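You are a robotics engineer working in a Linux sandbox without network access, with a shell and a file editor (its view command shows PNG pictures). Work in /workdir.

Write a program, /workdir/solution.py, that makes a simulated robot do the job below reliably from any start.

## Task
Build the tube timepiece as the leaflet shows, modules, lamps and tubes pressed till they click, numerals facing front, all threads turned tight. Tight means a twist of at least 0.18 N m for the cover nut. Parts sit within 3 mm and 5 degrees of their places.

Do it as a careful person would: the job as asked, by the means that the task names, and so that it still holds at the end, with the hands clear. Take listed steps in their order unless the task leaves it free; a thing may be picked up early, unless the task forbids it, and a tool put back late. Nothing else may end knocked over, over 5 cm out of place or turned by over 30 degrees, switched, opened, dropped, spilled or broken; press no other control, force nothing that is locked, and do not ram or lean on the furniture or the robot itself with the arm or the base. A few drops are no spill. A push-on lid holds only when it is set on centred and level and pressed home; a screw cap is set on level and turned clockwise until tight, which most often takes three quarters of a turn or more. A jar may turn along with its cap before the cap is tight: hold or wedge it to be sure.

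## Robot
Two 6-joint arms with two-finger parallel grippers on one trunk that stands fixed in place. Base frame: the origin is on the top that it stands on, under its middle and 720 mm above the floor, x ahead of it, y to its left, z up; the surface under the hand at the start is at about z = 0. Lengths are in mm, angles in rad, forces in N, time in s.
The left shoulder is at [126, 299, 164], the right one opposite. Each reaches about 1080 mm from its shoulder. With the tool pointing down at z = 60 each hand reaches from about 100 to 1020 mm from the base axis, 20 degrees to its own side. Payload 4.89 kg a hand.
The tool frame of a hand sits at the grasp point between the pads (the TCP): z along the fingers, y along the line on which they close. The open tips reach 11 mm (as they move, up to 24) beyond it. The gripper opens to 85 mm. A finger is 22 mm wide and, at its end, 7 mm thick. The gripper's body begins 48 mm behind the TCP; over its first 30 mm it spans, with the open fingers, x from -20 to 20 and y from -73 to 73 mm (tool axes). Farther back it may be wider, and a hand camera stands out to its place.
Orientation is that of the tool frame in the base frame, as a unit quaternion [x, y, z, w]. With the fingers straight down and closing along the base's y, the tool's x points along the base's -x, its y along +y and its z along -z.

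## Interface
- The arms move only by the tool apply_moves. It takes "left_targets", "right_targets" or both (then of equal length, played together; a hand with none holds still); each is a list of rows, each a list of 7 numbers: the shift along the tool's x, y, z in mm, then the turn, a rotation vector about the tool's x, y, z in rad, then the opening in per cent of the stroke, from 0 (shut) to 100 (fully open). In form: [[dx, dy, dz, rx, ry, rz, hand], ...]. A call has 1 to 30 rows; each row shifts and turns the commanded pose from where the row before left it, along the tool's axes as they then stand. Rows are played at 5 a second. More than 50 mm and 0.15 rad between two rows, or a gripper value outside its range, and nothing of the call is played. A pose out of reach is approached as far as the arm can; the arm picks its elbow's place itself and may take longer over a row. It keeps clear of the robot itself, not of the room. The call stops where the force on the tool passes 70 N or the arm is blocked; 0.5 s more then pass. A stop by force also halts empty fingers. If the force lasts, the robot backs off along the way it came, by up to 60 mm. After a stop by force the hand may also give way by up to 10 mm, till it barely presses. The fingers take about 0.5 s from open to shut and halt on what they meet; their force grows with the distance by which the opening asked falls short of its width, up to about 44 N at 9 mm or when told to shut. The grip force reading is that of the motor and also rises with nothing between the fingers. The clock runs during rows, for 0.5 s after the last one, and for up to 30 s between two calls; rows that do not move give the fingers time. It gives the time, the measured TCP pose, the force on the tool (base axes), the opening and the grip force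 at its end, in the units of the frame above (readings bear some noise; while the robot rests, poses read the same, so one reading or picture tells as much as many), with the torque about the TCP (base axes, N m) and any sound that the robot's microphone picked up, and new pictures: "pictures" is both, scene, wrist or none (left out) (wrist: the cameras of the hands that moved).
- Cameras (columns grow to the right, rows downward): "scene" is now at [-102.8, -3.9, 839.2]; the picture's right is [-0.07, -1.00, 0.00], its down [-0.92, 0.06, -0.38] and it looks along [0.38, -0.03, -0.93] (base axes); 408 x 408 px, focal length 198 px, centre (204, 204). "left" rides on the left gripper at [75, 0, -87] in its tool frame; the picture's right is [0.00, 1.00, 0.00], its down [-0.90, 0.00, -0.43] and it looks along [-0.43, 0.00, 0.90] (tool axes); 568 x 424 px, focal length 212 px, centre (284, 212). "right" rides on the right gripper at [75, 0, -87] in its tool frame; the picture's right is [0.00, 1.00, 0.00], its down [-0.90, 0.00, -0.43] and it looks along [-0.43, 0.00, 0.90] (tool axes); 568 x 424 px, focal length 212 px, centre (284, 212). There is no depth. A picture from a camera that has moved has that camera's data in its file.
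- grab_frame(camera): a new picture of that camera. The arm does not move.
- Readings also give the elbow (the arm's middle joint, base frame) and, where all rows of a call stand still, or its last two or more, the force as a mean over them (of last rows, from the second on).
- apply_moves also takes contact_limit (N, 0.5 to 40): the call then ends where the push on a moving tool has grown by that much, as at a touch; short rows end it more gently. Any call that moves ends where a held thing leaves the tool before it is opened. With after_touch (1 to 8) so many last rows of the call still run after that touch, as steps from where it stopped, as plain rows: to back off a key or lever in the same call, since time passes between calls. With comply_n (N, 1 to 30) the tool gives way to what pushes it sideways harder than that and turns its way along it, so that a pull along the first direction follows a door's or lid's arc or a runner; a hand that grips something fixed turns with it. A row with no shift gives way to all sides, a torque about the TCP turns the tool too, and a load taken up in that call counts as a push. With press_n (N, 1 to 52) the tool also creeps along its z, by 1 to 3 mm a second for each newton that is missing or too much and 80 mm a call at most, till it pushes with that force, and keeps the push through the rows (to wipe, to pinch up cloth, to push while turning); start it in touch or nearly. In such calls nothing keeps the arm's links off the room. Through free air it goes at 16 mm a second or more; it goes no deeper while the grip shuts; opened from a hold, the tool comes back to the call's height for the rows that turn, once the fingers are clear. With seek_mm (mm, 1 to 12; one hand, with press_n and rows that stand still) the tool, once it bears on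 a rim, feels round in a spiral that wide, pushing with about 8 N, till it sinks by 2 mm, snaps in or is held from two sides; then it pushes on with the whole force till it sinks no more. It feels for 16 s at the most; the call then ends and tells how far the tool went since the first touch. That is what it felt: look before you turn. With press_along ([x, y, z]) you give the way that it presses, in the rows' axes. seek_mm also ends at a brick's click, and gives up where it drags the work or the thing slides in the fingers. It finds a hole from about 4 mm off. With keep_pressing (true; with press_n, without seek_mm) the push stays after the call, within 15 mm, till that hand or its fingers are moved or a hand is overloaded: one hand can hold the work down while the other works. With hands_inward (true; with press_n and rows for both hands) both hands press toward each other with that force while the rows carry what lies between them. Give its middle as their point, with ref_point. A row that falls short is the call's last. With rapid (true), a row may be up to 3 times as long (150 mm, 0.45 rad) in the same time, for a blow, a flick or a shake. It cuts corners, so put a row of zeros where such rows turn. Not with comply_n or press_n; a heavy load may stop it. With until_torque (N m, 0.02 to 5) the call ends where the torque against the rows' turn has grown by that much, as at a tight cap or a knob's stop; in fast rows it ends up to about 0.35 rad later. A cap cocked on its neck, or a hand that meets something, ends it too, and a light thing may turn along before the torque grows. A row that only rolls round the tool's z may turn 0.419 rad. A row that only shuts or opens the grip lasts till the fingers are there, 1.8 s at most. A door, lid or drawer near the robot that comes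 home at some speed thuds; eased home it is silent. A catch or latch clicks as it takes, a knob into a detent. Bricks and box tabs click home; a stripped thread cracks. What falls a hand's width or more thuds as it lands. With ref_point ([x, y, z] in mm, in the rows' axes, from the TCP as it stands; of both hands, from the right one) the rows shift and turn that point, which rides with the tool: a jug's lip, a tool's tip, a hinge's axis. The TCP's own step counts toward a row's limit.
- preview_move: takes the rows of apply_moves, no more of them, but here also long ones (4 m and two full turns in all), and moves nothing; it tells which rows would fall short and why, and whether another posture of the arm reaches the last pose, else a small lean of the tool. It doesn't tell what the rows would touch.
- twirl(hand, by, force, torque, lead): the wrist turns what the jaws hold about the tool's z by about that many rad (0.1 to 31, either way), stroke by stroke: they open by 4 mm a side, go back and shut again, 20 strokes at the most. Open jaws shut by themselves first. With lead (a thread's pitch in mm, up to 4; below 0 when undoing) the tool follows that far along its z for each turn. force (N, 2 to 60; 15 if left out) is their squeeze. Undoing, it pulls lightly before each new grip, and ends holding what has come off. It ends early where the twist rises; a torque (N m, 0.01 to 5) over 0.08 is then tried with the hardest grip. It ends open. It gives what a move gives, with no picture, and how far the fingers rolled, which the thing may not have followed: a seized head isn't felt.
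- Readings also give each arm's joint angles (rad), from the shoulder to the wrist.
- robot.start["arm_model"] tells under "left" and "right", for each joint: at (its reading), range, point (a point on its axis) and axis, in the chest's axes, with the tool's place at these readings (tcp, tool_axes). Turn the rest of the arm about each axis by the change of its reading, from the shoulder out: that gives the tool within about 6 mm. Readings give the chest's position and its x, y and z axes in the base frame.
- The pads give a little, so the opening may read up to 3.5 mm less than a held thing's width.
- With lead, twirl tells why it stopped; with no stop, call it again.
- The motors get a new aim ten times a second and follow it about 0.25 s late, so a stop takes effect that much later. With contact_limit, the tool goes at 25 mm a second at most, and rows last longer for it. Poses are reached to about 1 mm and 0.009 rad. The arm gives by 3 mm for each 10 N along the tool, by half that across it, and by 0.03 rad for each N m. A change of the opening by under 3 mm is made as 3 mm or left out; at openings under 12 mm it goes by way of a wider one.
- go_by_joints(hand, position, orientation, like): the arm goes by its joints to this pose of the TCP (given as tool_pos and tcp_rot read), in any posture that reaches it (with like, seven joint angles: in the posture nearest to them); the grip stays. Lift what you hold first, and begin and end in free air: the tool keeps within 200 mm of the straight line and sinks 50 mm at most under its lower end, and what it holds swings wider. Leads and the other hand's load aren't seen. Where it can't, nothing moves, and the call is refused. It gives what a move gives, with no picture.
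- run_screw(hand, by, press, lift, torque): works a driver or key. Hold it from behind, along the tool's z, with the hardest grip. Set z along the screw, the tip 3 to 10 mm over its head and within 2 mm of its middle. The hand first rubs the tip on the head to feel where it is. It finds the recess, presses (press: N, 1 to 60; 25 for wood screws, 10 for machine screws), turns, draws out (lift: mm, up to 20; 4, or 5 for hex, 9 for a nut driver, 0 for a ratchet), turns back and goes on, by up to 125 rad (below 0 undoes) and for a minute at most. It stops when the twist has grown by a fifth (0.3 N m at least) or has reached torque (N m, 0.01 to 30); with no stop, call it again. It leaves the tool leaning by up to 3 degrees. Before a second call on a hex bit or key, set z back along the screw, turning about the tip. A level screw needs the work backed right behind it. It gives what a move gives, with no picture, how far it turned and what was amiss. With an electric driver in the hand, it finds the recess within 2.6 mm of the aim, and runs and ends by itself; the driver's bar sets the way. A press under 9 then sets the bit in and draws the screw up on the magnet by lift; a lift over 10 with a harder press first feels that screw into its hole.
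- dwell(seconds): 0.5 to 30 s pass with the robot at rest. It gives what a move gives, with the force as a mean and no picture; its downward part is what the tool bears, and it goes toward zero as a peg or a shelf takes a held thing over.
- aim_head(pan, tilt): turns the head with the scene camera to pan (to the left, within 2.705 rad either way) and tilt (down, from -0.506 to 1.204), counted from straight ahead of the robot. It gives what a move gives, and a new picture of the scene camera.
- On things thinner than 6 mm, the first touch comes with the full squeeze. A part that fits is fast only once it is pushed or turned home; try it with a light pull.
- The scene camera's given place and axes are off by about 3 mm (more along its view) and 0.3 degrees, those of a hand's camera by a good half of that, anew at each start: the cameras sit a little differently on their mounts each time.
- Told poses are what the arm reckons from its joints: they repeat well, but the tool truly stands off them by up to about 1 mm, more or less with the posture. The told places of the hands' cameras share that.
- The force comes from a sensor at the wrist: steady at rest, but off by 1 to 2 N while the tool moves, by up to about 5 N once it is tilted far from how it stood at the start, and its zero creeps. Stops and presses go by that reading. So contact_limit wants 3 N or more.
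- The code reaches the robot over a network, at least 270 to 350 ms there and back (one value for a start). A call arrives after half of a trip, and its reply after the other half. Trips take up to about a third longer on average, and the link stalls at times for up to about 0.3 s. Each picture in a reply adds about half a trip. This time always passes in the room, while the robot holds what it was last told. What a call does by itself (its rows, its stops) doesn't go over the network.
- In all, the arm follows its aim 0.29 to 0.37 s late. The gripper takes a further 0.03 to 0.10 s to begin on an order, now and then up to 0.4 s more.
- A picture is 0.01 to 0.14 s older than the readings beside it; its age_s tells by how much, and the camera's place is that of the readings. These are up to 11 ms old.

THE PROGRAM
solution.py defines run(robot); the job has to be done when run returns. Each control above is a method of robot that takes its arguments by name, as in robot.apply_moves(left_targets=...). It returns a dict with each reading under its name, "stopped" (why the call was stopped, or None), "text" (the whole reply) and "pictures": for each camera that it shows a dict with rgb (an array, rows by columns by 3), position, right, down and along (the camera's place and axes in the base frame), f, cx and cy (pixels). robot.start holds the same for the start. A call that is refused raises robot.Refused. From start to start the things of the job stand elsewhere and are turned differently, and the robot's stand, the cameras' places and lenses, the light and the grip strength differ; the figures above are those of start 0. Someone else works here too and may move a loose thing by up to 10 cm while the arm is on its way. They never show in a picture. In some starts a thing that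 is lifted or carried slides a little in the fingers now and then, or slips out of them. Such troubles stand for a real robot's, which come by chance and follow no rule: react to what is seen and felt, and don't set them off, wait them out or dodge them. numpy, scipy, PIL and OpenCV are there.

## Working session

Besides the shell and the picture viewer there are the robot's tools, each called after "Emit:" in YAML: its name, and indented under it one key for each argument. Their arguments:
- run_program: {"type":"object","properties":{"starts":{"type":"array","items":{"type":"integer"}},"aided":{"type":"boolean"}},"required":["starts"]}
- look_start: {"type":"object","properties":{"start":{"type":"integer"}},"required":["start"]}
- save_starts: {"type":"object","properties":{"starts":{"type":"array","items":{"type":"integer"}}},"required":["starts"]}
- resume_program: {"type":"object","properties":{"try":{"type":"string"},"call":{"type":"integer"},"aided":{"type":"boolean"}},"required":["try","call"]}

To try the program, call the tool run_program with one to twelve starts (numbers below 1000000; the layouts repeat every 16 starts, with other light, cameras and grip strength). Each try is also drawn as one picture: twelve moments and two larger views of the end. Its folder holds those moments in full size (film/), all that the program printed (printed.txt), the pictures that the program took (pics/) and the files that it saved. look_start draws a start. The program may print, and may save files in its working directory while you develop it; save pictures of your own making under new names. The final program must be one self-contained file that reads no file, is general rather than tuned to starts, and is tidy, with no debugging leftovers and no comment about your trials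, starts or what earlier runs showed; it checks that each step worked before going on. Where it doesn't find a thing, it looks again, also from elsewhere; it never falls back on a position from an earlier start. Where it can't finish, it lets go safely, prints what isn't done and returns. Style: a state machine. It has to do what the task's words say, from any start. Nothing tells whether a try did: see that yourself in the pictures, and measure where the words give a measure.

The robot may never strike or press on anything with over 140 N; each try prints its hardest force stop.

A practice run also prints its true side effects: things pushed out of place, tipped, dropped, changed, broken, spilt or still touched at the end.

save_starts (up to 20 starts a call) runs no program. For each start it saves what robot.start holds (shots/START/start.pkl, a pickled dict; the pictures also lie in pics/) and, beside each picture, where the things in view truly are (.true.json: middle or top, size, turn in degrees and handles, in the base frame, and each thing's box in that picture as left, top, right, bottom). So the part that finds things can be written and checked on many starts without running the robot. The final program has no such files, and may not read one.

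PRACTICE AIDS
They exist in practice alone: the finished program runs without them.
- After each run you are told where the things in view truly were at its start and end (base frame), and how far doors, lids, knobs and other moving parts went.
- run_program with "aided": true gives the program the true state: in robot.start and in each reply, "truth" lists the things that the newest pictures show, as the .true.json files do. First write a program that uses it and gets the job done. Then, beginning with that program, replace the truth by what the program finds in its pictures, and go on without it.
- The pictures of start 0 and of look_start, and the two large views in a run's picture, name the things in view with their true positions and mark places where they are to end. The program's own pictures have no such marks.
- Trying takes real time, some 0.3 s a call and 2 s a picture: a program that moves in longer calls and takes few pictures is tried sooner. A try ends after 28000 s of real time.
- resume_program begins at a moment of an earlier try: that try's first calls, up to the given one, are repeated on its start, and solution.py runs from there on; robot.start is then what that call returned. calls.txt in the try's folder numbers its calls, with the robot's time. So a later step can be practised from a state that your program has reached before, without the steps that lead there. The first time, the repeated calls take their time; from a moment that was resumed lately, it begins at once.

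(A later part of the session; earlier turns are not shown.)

```bash
cd /workdir && cat src/g_find.py src/h_grasp.py; cat dev/x_dbg.py dev/c3.py
```

```text
# ---------------------------------------------------------------- finding things in pictures

def find_mat(views):
    """The bench, from where the blue mat lies in pictures of the scene camera, or None."""
    step = 4
    xs, ys = np.arange(60, 620, step), np.arange(-SHOULDER[1] - 20 - MAT_LENGTH, 1300, step)
    points, evidence = lattice(xs, ys, [0]), 0
    for view in views:
        seen = view.look_up(view.clear, points) > 0.99
        blueness = view.look_up(view.tones[..., 1] - view.tones[..., 0], points)
        bare = np.median(blueness[seen & (points[:, 0] < 200) & (np.abs(points[:, 1]) < 500)])
        evidence = evidence + seen * (2 * within(blueness - bare, (0.12, 0.42), 0.06) - 1)
    evidence = np.clip(evidence, -1, 1).reshape(len(xs), len(ys)).astype(np.float32)
    mat = np.ones((MAT_DEPTH // step, MAT_LENGTH // step), np.float32)
    _, best, _, (column, row) = cv2.minMaxLoc(cv2.matchTemplate(evidence, mat, cv2.TM_CCORR))
    return Bench(float(xs[row] + MAT_DEPTH), float(ys[column] + MAT_LENGTH)) if best > 0.1 * mat.size else None


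def visible_edges(view, kind, frame, others=()):
    edges = kind.edges(carry(inverse(frame), view.eye))
    return edges[view.shows(carry(frame, edges[:, :3]), [*kind.at(frame), *others])]


def fit(views, kind, frame, spreads, others=(), reaches=(3.0, 2.0, 1.25), pivot=None):
    """Refines a thing's pose from its edges, and tells what share of them was found in place.

    Spreads are along and about the pivot's axes; the pivot is upright in the thing's middle unless given.
    """
    pivot = pose(carry(frame, kind.middle)) if pivot is None else pivot
    local = inverse(pivot) @ frame
    sights = [(view, visible_edges(view, kind, frame, others),
               lambda params, base=inverse(view.frame) @ pivot: base @ nudge(params) @ local) for view in views]
    if sum(len(edges) for _, edges, _ in sights) < 12:
        return frame, 0.0
    params, share, _ = register([sight for sight in sights if len(sight[1])], spreads, reaches)
    return pivot @ nudge(params) @ local, share


class Search:
    """Looks for things by their colours in one view, leaving aside what the known things explain."""

    def __init__(self, view, bench, known):
        self.view, self.bench, self.known = view, bench, known
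        solids, self.explained = solids_of(known), np.zeros(view.clear.shape, np.float32)
        for colour in {solid.colour for solid in solids} - {'any', 'metal'}:
            near = view.covered([solid for solid in solids if solid.colour == colour], 3)
            self.explained = np.maximum(self.explained, near * (view.paint(colour) > 0.1))
        self.layers = {}

    def layer(self, colour, corner, size):
        """A window of the evidence for a colour: 1 for it, 0 against it, a half where the picture does not tell."""
        if colour not in self.layers:
            layer = np.where(self.view.clear, self.view.paint(colour) * (1 - self.explained / 2), 0.5)
            self.layers[colour] = layer.astype(np.float32)
        move = np.float32([[1, 0, -corner[0]], [0, 1, -corner[1]]])
        return cv2.warpAffine(self.layers[colour], move, tuple(size), flags=cv2.INTER_NEAREST, borderValue=0.5)

    def sketch(self, kind, frame, margin):
        """The thing drawn into a window of the picture: the window's corner and a mask for each colour."""
        relative, side = inverse(self.view.frame) @ frame, np.sign(carry(inverse(frame), self.view.eye)[2])
        pixels = np.clip(self.view.pixels(carry(relative, kind.corners)), -60, np.add(self.view.clear.shape[::-1], 60))
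        corner = pixels.min(0).astype(int) - margin
        labels = np.zeros((pixels.max(0).astype(int) + margin + 1 - corner)[::-1], np.uint8)
        colours = list(dict.fromkeys(solid.colour for solid in kind.solids))
        for solid in sorted(kind.solids, key=lambda solid: side * solid.frame[2, 3]):
            fill(labels, self.view.pixels(carry(relative, solid.corners())) - corner, 1 + colours.index(solid.colour))
            for x, radius in solid.bores:
                fill(labels, self.view.pixels(carry(relative, DRUM[:16] * (radius, radius, 2) + (x, 0, 2))) - corner, 0)
        return corner, {colour: labels == 1 + index for index, colour in enumerate(colours)}

    def compare(self, kind, frame, reach):
        """Shifts a pose by up to reach mm to where its colours agree best. Returns the agreement and the pose."""
        middle = carry(frame, kind.middle)
        scale = self.view.scale(middle)
        reach, total = int(reach * scale) + 1, 0
        corner, masks = self.sketch(kind, frame, 0)
        for colour in masks.keys() - {'any'}:
            layer = self.layer(colour, corner - reach, np.add(masks[colour].shape[::-1], 2 * reach))
            gain = 2 * layer - 1 if colour == kind.key else layer - max(layer.mean(), 0.3)
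            total = total + cv2.matchTemplate(gain, masks[colour].astype(np.float32), cv2.TM_CCORR)
        _, best, _, shift = cv2.minMaxLoc(total)
        moved = self.view.ground(self.view.project(middle) + shift - reach, middle[2])
        return best / scale ** 2, shifted(frame, moved - middle)

    def overlap(self, kind, frame):
        """How fully the key colour fills its place and keeps to it, from 0 to 1."""
        rim = int(5 * self.view.scale(carry(frame, kind.middle))) + 2
        corner, masks = self.sketch(kind, frame, rim)
        key = masks[kind.key]
        layer = self.layer(kind.key, corner, key.shape[::-1])
        outside = ndimage.distance_transform_edt(~np.any(list(masks.values()), axis=0))
        told = layer != 0.5
        spill = layer[told & (outside > 1.5) & (outside <= rim)].sum()
        return layer[told & key].sum() / (max((told & key).sum(), 0.6 * key.sum()) + spill + 1e-6)

    def spots(self, kind):
        """Pixels in the middle of patches of the key colour that are about as large as they should be."""
        evidence = self.view.paint(kind.key) * (1 - self.explained)
        labels, count = ndimage.label(cv2.dilate(evidence, np.ones((5, 5), np.uint8)) > 0.5)
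        indices = np.arange(1, count + 1)
        for area, (row, column) in zip(ndimage.sum(evidence, labels, indices),
                                       ndimage.center_of_mass(evidence, labels, indices)):
            point = self.view.ground((column, row), 12)
            if self.bench.holds(point) and 10 < area / self.view.scale(point) ** 2 < 6 * kind.radius ** 2:
                yield np.array([column, row])

    def guesses(self, kind, pixel):
        """For each way in which a thing could rest with its key colour at this pixel, the pose that suits best."""
        grounds = [(None, 0.0, kind.tips)] + [(None, SUNK, (0,))] * (kind in SLOTS)
        grounds += [(thing, thing.frame[2, 3] + TOPS[thing.kind], kind.tips) for thing in self.known if thing.kind in TOPS]
        for thing, height, tips in grounds:
            for tip in tips:
                lying = shifted(kind.lying(tip), height * Z)
                place = self.view.ground(pixel, carry(lying, kind.keynote)[2])
                if thing and np.any(np.abs(carry(inverse(thing.frame), place)[:2]) > thing.kind.corners.max(0)[:2]):
                    continue
                frames = [turn(Z, yaw) @ lying for yaw in range(0, 1 if kind.period == 0 and tip % 180 == 0 else 360, 15)]
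                yield max((self.compare(kind, shifted(frame, place - carry(frame, kind.keynote)), kind.radius / 3)
                           for frame in frames), key=lambda result: result[0])


def find_slab(searches, kind, bench, level=0.0):
    """The likeliest place of a large, flat thing in several views, with its overlap for a merit."""
    step, top = 3, next(solid for solid in kind.solids if solid.colour == kind.key)
    height = top.frame[2, 3] + top.half[2] + level
    xs, ys = np.arange(-60, bench.far + 30, step), np.arange(bench.left - MAT_LENGTH - 150, bench.left + 140, step)
    points, sums, counts = lattice(xs, ys, [height]), 0, 0.1
    for search in searches:
        weight = search.view.look_up(search.view.clear, points) * bench.holds(points, 10)
        sums = sums + weight * (search.view.look_up(search.view.paint(kind.key) * (1 - search.explained), points) - 0.3)
        counts = counts + weight
    evidence, best = (sums / counts).reshape(len(xs), len(ys)).astype(np.float32), []
    span = np.arange(-50, 51) * step
    for yaw in range(0, 180, 3):
        beyond = (np.abs(carry(turn(Z, -yaw), lattice(span, span, [0]))) - top.half)[:, :2].max(1)
        kernel = np.select([beyond < 0, beyond < 12], [1, -1]).reshape(len(span), -1).astype(np.float32)
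        _, value, _, (column, row) = cv2.minMaxLoc(cv2.filter2D(evidence, -1, kernel, borderType=cv2.BORDER_CONSTANT))
        best.append((value, xs[row], ys[column], yaw))
    _, x, y, yaw = max(best)
    frames = [upright(x, y, level, yaw + flip) for flip in range(0, kind.period, 180)]
    frame = max(frames, key=lambda frame: sum(search.compare(kind, frame, 4)[0] for search in searches))
    return Thing(kind, frame, max(search.overlap(kind, frame) for search in searches))


LEVEL, SURE, TALLEST = (3, 3, 0.7, 0, 0, 1), 0.45, 75.0


def home_in(views, kind, frame, spreads, others=(), pivot=None):
    """Fits a pose near to where it is, and from further off if that finds clearly more of the edges."""
    near = fit(views, kind, frame, spreads, others, pivot=pivot)
    rough, _ = fit(views, kind, frame, spreads, others, (8, 6, 4), pivot)
    far = fit(views, kind, rough, spreads, others, pivot=pivot)
    return far if far[1] > near[1] + 0.04 else near


def find_again(view, bench, kind, frame, others=()):
    """A large thing's pose in a wide view, near the given pose or wherever its colours show, and its share of edges."""
    rough = find_slab([Search(view, bench, [])], kind, bench).frame
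    near, far = (home_in([view], kind, start, LEVEL, others) for start in (frame, rough))
    return far if far[1] > max(near[1] + 0.1, 0.45) else near


def find_held(view, kind, frame, pivot, turning):
    """A part's pose in the fingers, and its share of edges. It counts as slid only if it fits clearly better so.

    A turn about its own axis is looked for only on request, as it shows well only against a distant ground.
    """
    def attempt(slide, doubt):
        spreads = (0.8, 0.5, 0.2, 0.1, 0.3, (2 if turning else 0.4) * (kind.period > 0))
        found, share = fit([view], kind, pivot @ slide @ inverse(pivot) @ frame, spreads, pivot=pivot)
        return share - doubt if share > 0.4 or not doubt else 0, found, share

    slides = [pose(x * X) for x in (2.5, -2.5, 5, -5, 9, -9, 26, -26)[:8 if kind is COVER else 4]]
    attempts = [attempt(pose(), 0), *[attempt(slide, 0.12) for slide in (*slides, turn(Y, 6), turn(Y, -6))]]
    if turning and kind in MODULES:
        attempts += [attempt(turn(frame[:3, 2] @ pivot[:3, :3], yaw), 0.06) for yaw in (5, -5, 10, -10, 16, -16)]
    return max(attempts, key=lambda result: result[0])[1:]


def sight_of(view, thing, solids):
    """How much a view has to say about a thing: little if it is far off, nothing if it is hidden."""
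    points = carry(thing.frame, thing.kind.middle + (thing.kind.corners - thing.kind.middle) / 2)
    seen = view.shows(points[points[:, 2] >= np.median(points[:, 2])], solids).mean()
    return min(view.scale(thing.middle), 1.3) ** 2 * max(2 * seen - 1, 0)


def judge(searches, kind, frame, solids, free=False):
    """Refines a rough pose in the views that show it best, and gives it a merit by its colours and edges."""
    weights = np.array([sight_of(search.view, Thing(kind, frame), solids) for search in searches])
    chosen = [index for index in np.argsort(-weights)[:3] if weights[index] > 0.2 * weights.max()]
    if not chosen:
        return Thing(kind, frame)
    standing = kind.period == 0 and abs(frame[2, 2]) > 0.99
    spreads = (3, 3, 4 * free, 8 * free, 8 * free, 0 if standing else 8)
    frame, share = home_in([searches[index].view for index in chosen], kind, frame, spreads, solids)
    overlap = np.average([searches[index].overlap(kind, frame) for index in chosen], weights=weights[chosen])
    return Thing(kind, frame, np.average([overlap, share], weights=(1, 4 if kind.glass else 1)))


def find_parts(views, bench, known, kind, near=None, within_mm=np.inf):
    """The parts of a kind that the views show besides the known things, the surest first."""
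    searches, solids, found, tried = [Search(view, bench, known) for view in views], solids_of(known), [], []
    spots = [(search, pixel, search.view.ground(pixel, kind.keynote[2])) for search in searches
             for pixel in search.spots(kind)]
    for search, pixel, place in sorted(spots, key=lambda spot: -spot[0].view.scale(spot[2])):
        if near is not None and np.linalg.norm((place - near)[:2]) > within_mm:
            continue
        if any(np.linalg.norm(search.view.project(thing.middle) - pixel) < kind.radius * search.view.scale(place)
               for thing in found) or sum(np.linalg.norm(place - other) < 12 for other in tried) > 1:
            continue
        tried.append(place)
        guesses = sorted(search.guesses(kind, pixel), key=lambda guess: -guess[0])
        things = [judge(searches, kind, frame, solids) for value, frame in guesses[:5] if value > 0.4 * guesses[0][0]]
        best = max(things, key=lambda thing: thing.merit + 0.06 * (lean_of(thing.frame) < 1), default=None)
        if DEBUG and things: print('     ',kind.name,place.round(),' '.join('%.2f(z%.0f t%.0f y%.0f)'%(t.merit,t.frame[2,3],lean_of(t.frame),yaw_of(t.frame)) for t in things))
        if best and best.merit > SURE and all(np.linalg.norm(best.middle - thing.middle) > 10 for thing in found):
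            found.append(best)
    return sorted(found, key=lambda thing: -thing.merit)


def read_mark(view, frame, solids):
    """A tube's pose turned so that its white mark is at its front, or None if the view does not show the mark."""
    angles = np.arange(0, 360, 3)
    out = np.column_stack([np.sin(np.radians(angles)), -np.cos(np.radians(angles)), 0 * angles])
    ring = carry(frame, 9.6 * out + 11 * Z)
    rays = view.eye - ring
    facing = (out @ frame[:3, :3].T * rays).sum(1) / np.linalg.norm(rays, axis=1)
    seen = (facing > 0.15) & (facing > 0.4 * facing.max()) & view.shows(ring, solids)
    light = np.mean([view.look_up(view.tones[..., 2], ring + rise * frame[:3, 2]) for rise in (-0.7, 0.7)], axis=0)
    light = ndimage.uniform_filter1d(light, 5, mode='wrap')
    peak = np.where(seen, light - np.maximum(np.roll(light, 8), np.roll(light, -8)), 0)
    if DEBUG: print('      mark %.2f at %d'%(peak.max(),yaw_of(frame)+angles[peak.argmax()]))
    return frame @ turn(Z, angles[peak.argmax()]) if peak.max() > 0.22 else None
DEBUG=True


# ---------------------------------------------------------------- choosing how to take a part

LEANS = (0, 6, -6, 12, -12, 20, -20, 28, -28, 36, -36, 42, -42, 48, -48, 55, -55, 62, -62)
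BITES = lattice(np.arange(2, 12.1, 0.5), np.arange(-8, 8.1))
HOVER, RELEASE, SWEEP, STROKE = 55.0, 9.0, 24, 15


@dataclass
class Grasp:
    """A way to take a part and to set it down: held is the part's pose in the tool's frame."""
    hand: str
    pinch: Pinch
    opening: float
    held: np.ndarray
    seat: np.ndarray
    cost: float


def spun(frame, degrees):
    """A pose turned about the upright through its origin."""
    return pose(frame[:3, 3], (turn(Z, degrees) @ frame)[:3, :3])


def way_out(tool):
    """The direction nearest to upward in which the open fingers slide off a part."""
    way = Z - tool[2, 1] * tool[:3, 1]
    return way / np.linalg.norm(way)


def holds(thing):
    """The ways in which the fingers can close on a thing as it lies: cost, pinch and its pose in the tool's frame."""
    ground, (depth, side) = thing.bottom if lean_of(thing.frame) > 5 else 0, BITES.T
    for pinch, flip, lean in itertools.product(thing.kind.pinches, (90, 270), LEANS):
        square = pose(pinch.point) @ turn(Z, pinch.azimuth) @ turn(Y, -pinch.elevation) @ turn(Z, flip) @ DOWN
        x, slope, z = (thing.frame @ square)[2, :3]
        if abs(slope) > (0.1 if thing.kind.period == 0 else 0.5):
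            continue
        tilt = wrap(lean + np.degrees(np.arctan2(-x, -z)))
        local = square @ turn(Y, tilt)
        quality = np.minimum(depth, 11 - np.abs(side)) + 0.05 * (depth - np.abs(side))
        for frame, floor in ((local, pinch.floor), (thing.frame @ local, ground + 1.3)):
            dip = 11 * abs(frame[2, 0]) + (pinch.width / 2 + 12) * abs(frame[2, 1])
            quality[frame[2, 3] + depth * frame[2, 2] + side * frame[2, 0] - dip < floor - 0.11] = 0
        best = np.argmax(quality)
        if quality[best] >= 2:
            local = local @ pose((side[best], 0, depth[best] - tip_reach(pinch.width)))
            cost = pinch.cost + abs(lean) + abs(tilt) + 60 * abs(slope) + 10 * max(3.5 - quality[best], 0)
            yield cost, pinch, inverse(local)


def shortage(planner, tools, opening, wanted):
    """The cost of lacking room at these poses; infinite where one of them is not free."""
    cost = 0
    for tool, least in zip(tools, wanted):
        own, things = planner.room(tool, opening)
        if own < -14 or things < least:
            return np.inf
        cost = max(cost, 1.5 * max(14 - own, 0) + 3 * max(-own, 0) + 5 * max(least + 3 - things, 0) * (least > 1))
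    return cost


def picking_cost(planner, tool, pinch):
    """The cost of coming down on a part and the opening to do it with."""
    tools = [shifted(tool, height * way_out(tool)) for height in (0, 5, 14, 30, HOVER)]
    return min((shortage(planner, tools, pinch.width + spare, (0.6, 2, 2.5, 3, 5)) + cost, pinch.width + spare)
               for spare, cost in ((13, 0), (8, 8)))


def stroke(planner, tool, opening, limit=300):
    """How far the tool can turn clockwise from here."""
    return next((angle - STROKE for angle in range(STROKE, limit + 1, STROKE)
                 if min(planner.room(spun(tool, -angle), opening)) < 1.5), limit)


def working_turns(planner, kind, tool, opening):
    """The turns by which the hand works a part into its seat."""
    if kind is NUT:
        return -np.arange(stroke(planner, tool, opening), 0, -2 * STROKE)[::-1]
    return SWEEP * np.array([0.5, 1, -0.5, -1] if kind is TUBE else [])


def setting_cost(planner, kind, tool, pinch, plinth):
    """The cost of setting a part down with the tool at this pose: on the plinth if one is given."""
    opening, lean = pinch.width + RELEASE, lean_of(tool @ DOWN)
    tools = [shifted(tool, height * Z) for height in (0, 10, 30, HOVER)]
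    if plinth is None:
        return shortage(planner, tools, opening, (0.5, 3, 5, 5)) if lean < 70 and abs(tool[2, 1]) < 0.3 else np.inf
    cost = shortage(planner, tools, opening, (0.5, 1.5, 3, 5)) if lean < (1 if kind is NUT else 50) else np.inf
    turns = working_turns(planner, kind, tool, opening) if cost < np.inf else []
    if kind is NUT:
        cost += -6000 / turns[-1] if len(turns) > 2 else np.inf
    if kind is TUBE:
        cost = max(cost, shortage(planner, [spun(tool, angle) for angle in turns], opening, (0, 0, 0, 0)))
    return cost + np.linalg.norm((carry(tool, CAMERA) - plinth[:3, 3])[:2]) / 20


def best_seat(planner, kind, pinch, held, seats, plinth, limit=np.inf, known=None):
    """The cheapest of the seats, each a cost and a pose, for a part that is held so. None if all exceed the limit."""
    best, known, grip = None, {} if known is None else known, inverse(held)
    for cost, seat in seats:
        if cost < limit:
            key = (planner.hand, pinch.width, *(np.round((seat @ grip)[:3].ravel(), 2) + 0))
            if key not in known:
                known[key] = setting_cost(planner, kind, seat @ grip, pinch, plinth)
            if cost + known[key] < limit:
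                limit, best = cost + known[key], seat
    return limit, best


def best_grasp(planners, thing, seats, plinth, active, failed=()):
    """The cheapest way to bring a thing to one of the seats, or None. Poses like those that failed cost more."""
    best, known = None, {}
    for cost, pinch, held in sorted(holds(thing), key=lambda hold: hold[0]):
        for hand, planner in planners.items():
            limit, tool = best.cost if best else np.inf, thing.frame @ inverse(held)
            if cost + 12 * (plinth is not None) < limit and (pinch.firm or plinth is None):
                pick_cost, opening = picking_cost(planner, tool, pinch)
                spent = cost + pick_cost + 6 * (hand != active) + sum(20 * (angle_between(tool, other) < 20)
                                                                      for other in failed)
                if spent < limit:
                    set_cost, seat = best_seat(planner, thing.kind, pinch, held, seats, plinth, limit - spent, known)
                    best = best if seat is None else Grasp(hand, pinch, opening, held, seat, spent + set_cost)
    return best


def turned(seat, step):
    """A seat at each of the turns at which a part may sit in it."""
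    return [spun(seat, angle) for angle in range(0, 360, step)]


import pickle, time, traceback
np.set_printoptions(precision=2, suppress=True, linewidth=200)
import builtins
_log=open('log.txt','w')
def print(*a,**k): builtins.print(*a,file=_log,flush=True)
def pack(solids): return [(s.frame,s.half,s.radius) for s in solids]
_shoot=Cell.shoot; _count=[0]; _last=[None]
def shoot(self):
    shot=_shoot(self); a=self.arm; c=self.chart
    pickle.dump(dict(hand=shot.hand,pic=shot.picture,blockers=pack(shot.blockers),aim=a.aim,measured=a.measured,truth=_truth[0],gap=a.gap,lenses=self.lenses,taken=_builder[0].taken,pinch=_builder[0].grasp and _builder[0].grasp.pinch.point,bench=(c.bench.far,c.bench.left),things=[(t.kind.name,t.frame,t.merit,t.seated) for t in c.things],load=c.load and c.things.index(c.load),held=c.held,t=a.reply['time_s']),open('s%03d.pkl'%_count[0],'wb'))
    print('   shot',_count[0],shot.hand,'t',a.reply['time_s'],a.aim[:3,3],'yaw %.0f lean %.0f'%(yaw_of(a.aim@DOWN),lean_of(a.aim@DOWN)),flush=True); _count[0]+=1
    if _truth[0] and c.load:
        F=a.measured@_builder[0].taken; mid=carry(F,c.load.kind.middle); name=_names[c.load.kind]
        T=sorted([t for t in _truth[0] if t['name']==name],key=lambda t:np.linalg.norm(t['centre']-mid))
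        if T: t=T[0]; print('      TRUE',name,'off(tool)',((t['centre']-mid)@a.measured[:3,:3]).round(1),'dyaw %.0f'%wrap(t['yaw']-yaw_of(F)),'tilt %s/%.0f'%(t['tilt'],lean_of(F)))
        else: print('      TRUE none')
    return shot
Cell.shoot=shoot
_states=open('states.pkl','wb'); _raw=open('raw.pkl','wb')
_KINDS={k.name:k for k in list(globals().values()) if isinstance(k,Kind)}
def _plain(o,memo):
    if isinstance(o,Kind): return ('#kind',o.name)
    if isinstance(o,Spy): return ('#robot',)
    if type(o).__name__ in ('Builder','Cell','Arm','Chart','Bench','Thing','Grasp','Pinch'):
        if id(o) in memo: return ('#ref',id(o))
        memo[id(o)]=1
        return ('#obj',id(o),type(o).__name__,{k:_plain(v,memo) for k,v in vars(o).items()})
    if isinstance(o,dict): return {k:_plain(v,memo) for k,v in o.items() if k not in('pictures','truth','text','arm_model')}
    if isinstance(o,(list,tuple)): return type(o)(_plain(v,memo) for v in o)
    return o
def _revive(o,memo,robot):
    if isinstance(o,tuple) and o and isinstance(o[0],str) and o[0][0]=='#':
        if o[0]=='#kind': return _KINDS[o[1]]
        if o[0]=='#robot': return robot
        if o[0]=='#ref': return memo[o[1]]
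        r=memo[o[1]]=object.__new__(globals()[o[2]]); r.__dict__.update({k:_revive(v,memo,robot) for k,v in o[3].items()}); return r
    if isinstance(o,dict): return {k:_revive(v,memo,robot) for k,v in o.items()}
    if isinstance(o,(list,tuple)): return type(o)(_revive(v,memo,robot) for v in o)
    return o
def _trace(name):
    f=getattr(Builder,name)
    def g(self):
        t0=time.process_time()
        pickle.dump((_calls[0],name,_plain(self,{})),_states); _states.flush()
        if 'STOP' in globals() and STOP(self,name): print('STOP'); self.open=[]; return None
        try: return f(self)
        finally:
            th=self.thing; x=''
            if name in('survey',): x='; '.join('%s %s y%.0f t%.0f m%.2f'%(t.kind.name[:8],t.frame[:3,3].round(),yaw_of(t.frame),lean_of(t.frame),t.merit) for t in self.chart.things)
            if name in('locate','read_tube'): x='%s %s y%.0f t%.0f m%.2f'%(th.kind.name,th.frame[:3,3],yaw_of(th.frame),lean_of(th.frame),th.merit)
            if name[:4]=='plan' and self.grasp and self.open: G=self.grasp; x='%s seat %s cost %.0f lean %.0f/%.0f open %.0f'%(G.hand,self.seat,G.cost,lean_of(th.frame@inverse(G.held)@DOWN),lean_of(self.place@inverse(G.held)@DOWN),G.opening)
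            if name not in('choose','bring','align','set_in','release','press_home','fetch','face_front'): print('['+name+']','t',self.arm.reply['time_s'],'call',_calls[0],'cpu %.1f'%(time.process_time()-t0),x)
    g.__name__=name; setattr(Builder,name,g)
for _n in 'prepare survey choose search locate read_tube plan plan_detour plan_anew fetch take back_out bring align press_board set_down set_in press_home face_front screw release check recover stand_up'.split(): _trace(_n)
_calls=[0]; _truth=[None]; _builder=[None]
_names={SUPPLY:'supply module',CONTROLLER:'controller module',TIMEKEEPER:'timekeeper module',SPACER:'cover spacer',COVER:'clock cover',NUT:'cover nut',LAMP:'dot lamp',TUBE:'digit tube'}
class Spy:
    def __init__(s,r): s.r=r; s.start=r.start; s.Refused=r.Refused
    def __getattr__(s,n):
        def f(**k):
            _calls[0]+=1
            try: rep=getattr(s.r,n)(**k); t=rep['text']
            except s.Refused as e:
                pickle.dump((_calls[0],n,k,{'text':'REFUSED %s'%e}),_raw); print('      ! REFUSED',n,_calls[0],e); raise
            pickle.dump((_calls[0],n,k,{a:b for a,b in rep.items() if a not in('pictures','truth')}),_raw); _raw.flush()
            if n!='preview_move' and (rep.get('stopped') and 'force on the tool changed' not in rep['stopped'] or 'heard' in t): print('      !',n,_calls[0],rep.get('stopped'),re.findall(r'heard: (.*)',t))
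            if k.get('pictures') and rep.get('truth'): _truth[0]=rep['truth']['things'] if isinstance(rep['truth'],dict) and 'things' in rep['truth'] else rep['truth']
            return rep
        return f
def run(robot):
    _builder[0]=Builder(Spy(robot))
    try:
        if 'SNAP' in globals():
            call,name,plain=pickle.loads(__import__('base64').b64decode(SNAP)); b=_builder[0]=_revive(plain,{},Spy(robot)); _calls[0]=call
            if 'patch' in globals(): name=patch(b) or name
            b.prepare,first=(lambda: (b.__dict__.pop('prepare'),getattr(b,name))[1]),None
        _builder[0].run()
    except Exception: print(traceback.format_exc()[-2500:]); builtins.print(traceback.format_exc()[-200:])
exec(open('/workdir/dev/lib.py').read()); exec(open('/workdir/dev/shots.py').read())
def why(hand,tool):
    q=joints_for(hand,tool); S=forward(hand,q)[1]; O=forward(HANDS[hand=='right'],PARKED)[1]; N=list(LINKS)
    g=np.where(MAY_MEET,gaps(S,S)-RADII[:,None]-RADII,999); i,j=np.unravel_index(g.argmin(),g.shape)
    h=gaps(S,O)-RADII[:,None]-RADII; k,l=np.unravel_index(h.argmin(),h.shape)
    m=gaps(S,MAST[:,:3])-RADII[:,None]-MAST[:,3]; a,b=np.unravel_index(m.argmin(),m.shape)
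    return 'q %s self %.0f %s-%s other %.0f %s-%s mast %.0f %s-%d'%(q,g.min(),N[LINK_OF[i]],N[LINK_OF[j]],h.min(),N[LINK_OF[k]],N[LINK_OF[l]],m.min(),N[LINK_OF[a]],b)
```

```bash
cd /workdir && cat dev/s1.py dev/p4.py dev/ed.py dev/rs.py; cat dev/lib.py dev/shots.py | head -80; cat sm.sh mk.sh
```

```text
# offline survey on recorded shots
exec(open('/workdir/dev/c3.py').read())
from multiprocessing import Pool
import time,re
DEBUG=False
def one(r):
    L=open(r+'/log.txt').read().split('[survey]')[0]; N=int(re.findall(r'shot (\d+)',L)[-1])+1
    S=[load(r+'/s%03d.pkl'%i) for i in range(N+1)]; after=S[N]; c=Chart(Bench(*after['bench'])); c.things=[things_of(after)[0]]
    V=[shotview(d,after['lenses'],c.things) for d in S[:N]]; t0=time.process_time(); c.revise(V); dt=time.process_time()-t0
    T={}
    for d in S[:N]:
        for t in d['truth']: T[t['name'],round(t['centre'][0]/9),round(t['centre'][1]/9)]=t
    names={**NAMES,TUBE_HOLDER:'tube holder',MODULE_HOLDER:'module holder',COVER_REST:'cover rest'}; out=[]
    for t in c.things[1:]:
        m=min([(np.linalg.norm(t.middle[:2]-u['centre'][:2]),u['yaw']) for u in T.values() if u['name']==names[t.kind]],default=(999,0))
        if m[0]>3 or t.kind in(TUBE_HOLDER,MODULE_HOLDER,COVER): out.append('%s %.1f/%.0f m%.2f'%(t.kind.name[:8],m[0],wrap(m[1]-yaw_of(t.frame),90),t.merit))
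    miss=KIT-Counter(t.kind for t in c.things)
    return '%s %.0fs miss %s tubes>=%.2f | %s'%(r[-11:],dt,[k.name[:6] for k in miss.elements()],min([t.merit for t in c.all_of(TUBE)],default=0),'; '.join(out))
with Pool(2) as p: print('\n'.join(p.map(one,sorted(glob.glob('/workdir/runs/04[05]_*')))))
exec(open('/workdir/dev/p2.py').read().split("if __name__")[0])
for s in map(int,sys.argv[1:]):
    things=true_things(s); b=builder(Bench(*BENCH[s]),things)
    print('==',s)
    for _ in range(24):
        if not b.open: break
        L=b.chart.loose(b.kind); th=b.thing=min(L,key=lambda t:t.middle[0]); r=tell(b)
        if 'no way' in r or b.seat is None or b.grasp.cost>65 or 'None' in r: print(' ',th.kind.name[:8],th.frame[:2,3].round(),r)
        if 'no way' in r: seat=b.open[0]; th.frame=b.chart.plinth.frame@SEATS[seat][1]
        else:
            th.frame=b.place; seat=b.seat
            if seat is None:
                if th.kind in SLOTS and lean_of(th.frame)<5: th.frame[2,3]=7
                else: th.frame=shifted(th.frame,-th.bottom*Z)
                continue
        th.seated=True; b.open.remove(seat)
def sub(p,a,b,n=1):
    p='/workdir/'+p; s=open(p).read(); assert s.count(a)>=1,(p,a); open(p,'w').write(s.replace(a,b) if n==0 else s.replace(a,b,n))
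def between(p,a,b,new):
    p='/workdir/'+p; s=open(p).read(); i=s.index(a); j=s.index(b,i+1) if b else len(s); open(p,'w').write(s[:i]+new+s[j:])
# usage: rs.py RUNDIR CALL [state] [extra.py] -> solution.py resuming from the last snapshot at or before CALL
import sys,pickle,base64,os
d='/workdir/runs/'+sys.argv[1]; want=int(sys.argv[2]); rest=sys.argv[3:]; extra=[a for a in rest if a.endswith('.py')]; names=[a for a in rest if not a.endswith('.py')]
f=open(d+'/states.pkl','rb'); best=None
while True:
    try: s=pickle.load(f)
    except EOFError: break
    if s[0]<=want and (not names or s[1]==names[0]): best=s
open('/workdir/dev/x_snap.py','w').write('\nSNAP=%r\n'%base64.b64encode(pickle.dumps(best)))
os.system('cd /workdir && ./mk.sh dev/x_dbg.py dev/x_snap.py '+' '.join(extra)); print('resume',sys.argv[1],'call',best[0],best[1])
import glob,pickle,sys,json,os
for f in sorted(glob.glob('/workdir/src/*.py')): exec(compile(open(f).read(),f,'exec'))
np.set_printoptions(precision=2,suppress=True,linewidth=200)
def save(name,im): cv2.imwrite('/workdir/view/'+name+'.png',np.ascontiguousarray(np.clip(im,0,255).astype(np.uint8)[...,::-1]))
MOUNT0=pose((75,0,-87),np.array([[0,-np.cos(.4443),-np.sin(.4443)],[1,0,0],[0,-np.sin(.4443),np.cos(.4443)]]))
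def load(p): return pickle.load(open(p,'rb'))
def draw(view,items,k=3,crop=None,g=0.7,rot=True):
    im=(255*(np.clip(view.image,0,255)/255)**g).astype(np.uint8); im=cv2.resize(im,None,fx=k,fy=k,interpolation=cv2.INTER_CUBIC)
    for P,col in items:
        for x,y in ((view.project(P)+.5)*k-.5):
            if 0<=x<im.shape[1]-1 and 0<=y<im.shape[0]-1: im[int(y+.5),int(x+.5)]=col
    if crop is not None:
        x0,y0,x1,y1=[int(c*k) for c in crop]; P=400*k; im=np.pad(im,((P,P),(P,P),(0,0)))[max(y0+P,0):y1+P,max(x0+P,0):x1+P]
    return im[::-1,::-1] if rot else im
def tile(ims,c):
    H=max(i.shape[0] for i in ims); W=max(i.shape[1] for i in ims)
    ims=[np.pad(i,((0,H-i.shape[0]),(0,W-i.shape[1]),(0,0))) for i in ims]
    while len(ims)%c: ims.append(np.zeros_like(ims[0]))
    return np.vstack([np.hstack(ims[i:i+c]) for i in range(0,len(ims),c)])
def around(view,p,w,h=None):
    c=view.project(np.array(p,float)); h=h or w; x,y=int(c[0]),int(c[1]); return (x-w,y-h,x+w,y+h)
exec(open('/workdir/dev/truth.py').read())
KINDS={k.name:k for k in (PLINTH,COVER,TUBE_HOLDER,MODULE_HOLDER,COVER_REST,*MODULES,NUT,SPACER,LAMP,TUBE)}
def rundir(s): return sorted(glob.glob('/workdir/runs/*_start%d'%s))[-1] if isinstance(s,int) else '/workdir/runs/'+s
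def things_of(d):
    out=[]
    for n,F,m,seat in d['things']:
        out.append(Thing(KINDS[n],F,m,bool(seat)))
    return out
def shotview(d,lenses=None,things=None):
    M,z=(lenses or d['lenses']).get(d['hand'],(np.eye(4),1))
    v=View(d['pic'],(d['measured'] if M[0,3]>50 else camera_pose(d['pic']))@M,[Solid(*b) for b in d['blockers']],z); v.balance(Bench(*d['bench']),solids_of(things_of(d) if things is None else things,True)); return v
def shots(s): return [load(f) for f in sorted(glob.glob(rundir(s)+'/s[0-9]*.pkl'))]
def edge_items(v,things,col=(255,255,0)): return [(carry(t.frame,visible_edges(v,t.kind,t.frame,solids_of([o for o in things if o is not t]))[:,:3]),col) for t in things]
#!/bin/sh
# usage: sm.sh RUN -> troubles of each start
for d in /workdir/runs/$1_start*; do
echo "== $(basename $d) checks $(grep -c '^\[check' $d/log.txt) $(grep '^\[' $d/log.txt | tail -1 | cut -c1-40) real $(stat -c %y $d/log.txt | cut -c12-16)"
grep -v "^ \|^\[\|lens\|^right_\|^left_\|^chest\|^head" $d/log.txt | cut -c1-${2:-130} | uniq -c | head -${3:-14}
done
#!/bin/sh
# usage: mk.sh [experiment.py]  -> solution.py from the library parts and an experiment
cd /workdir && cat src/[a-z]_*.py "$@" > solution.py
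```

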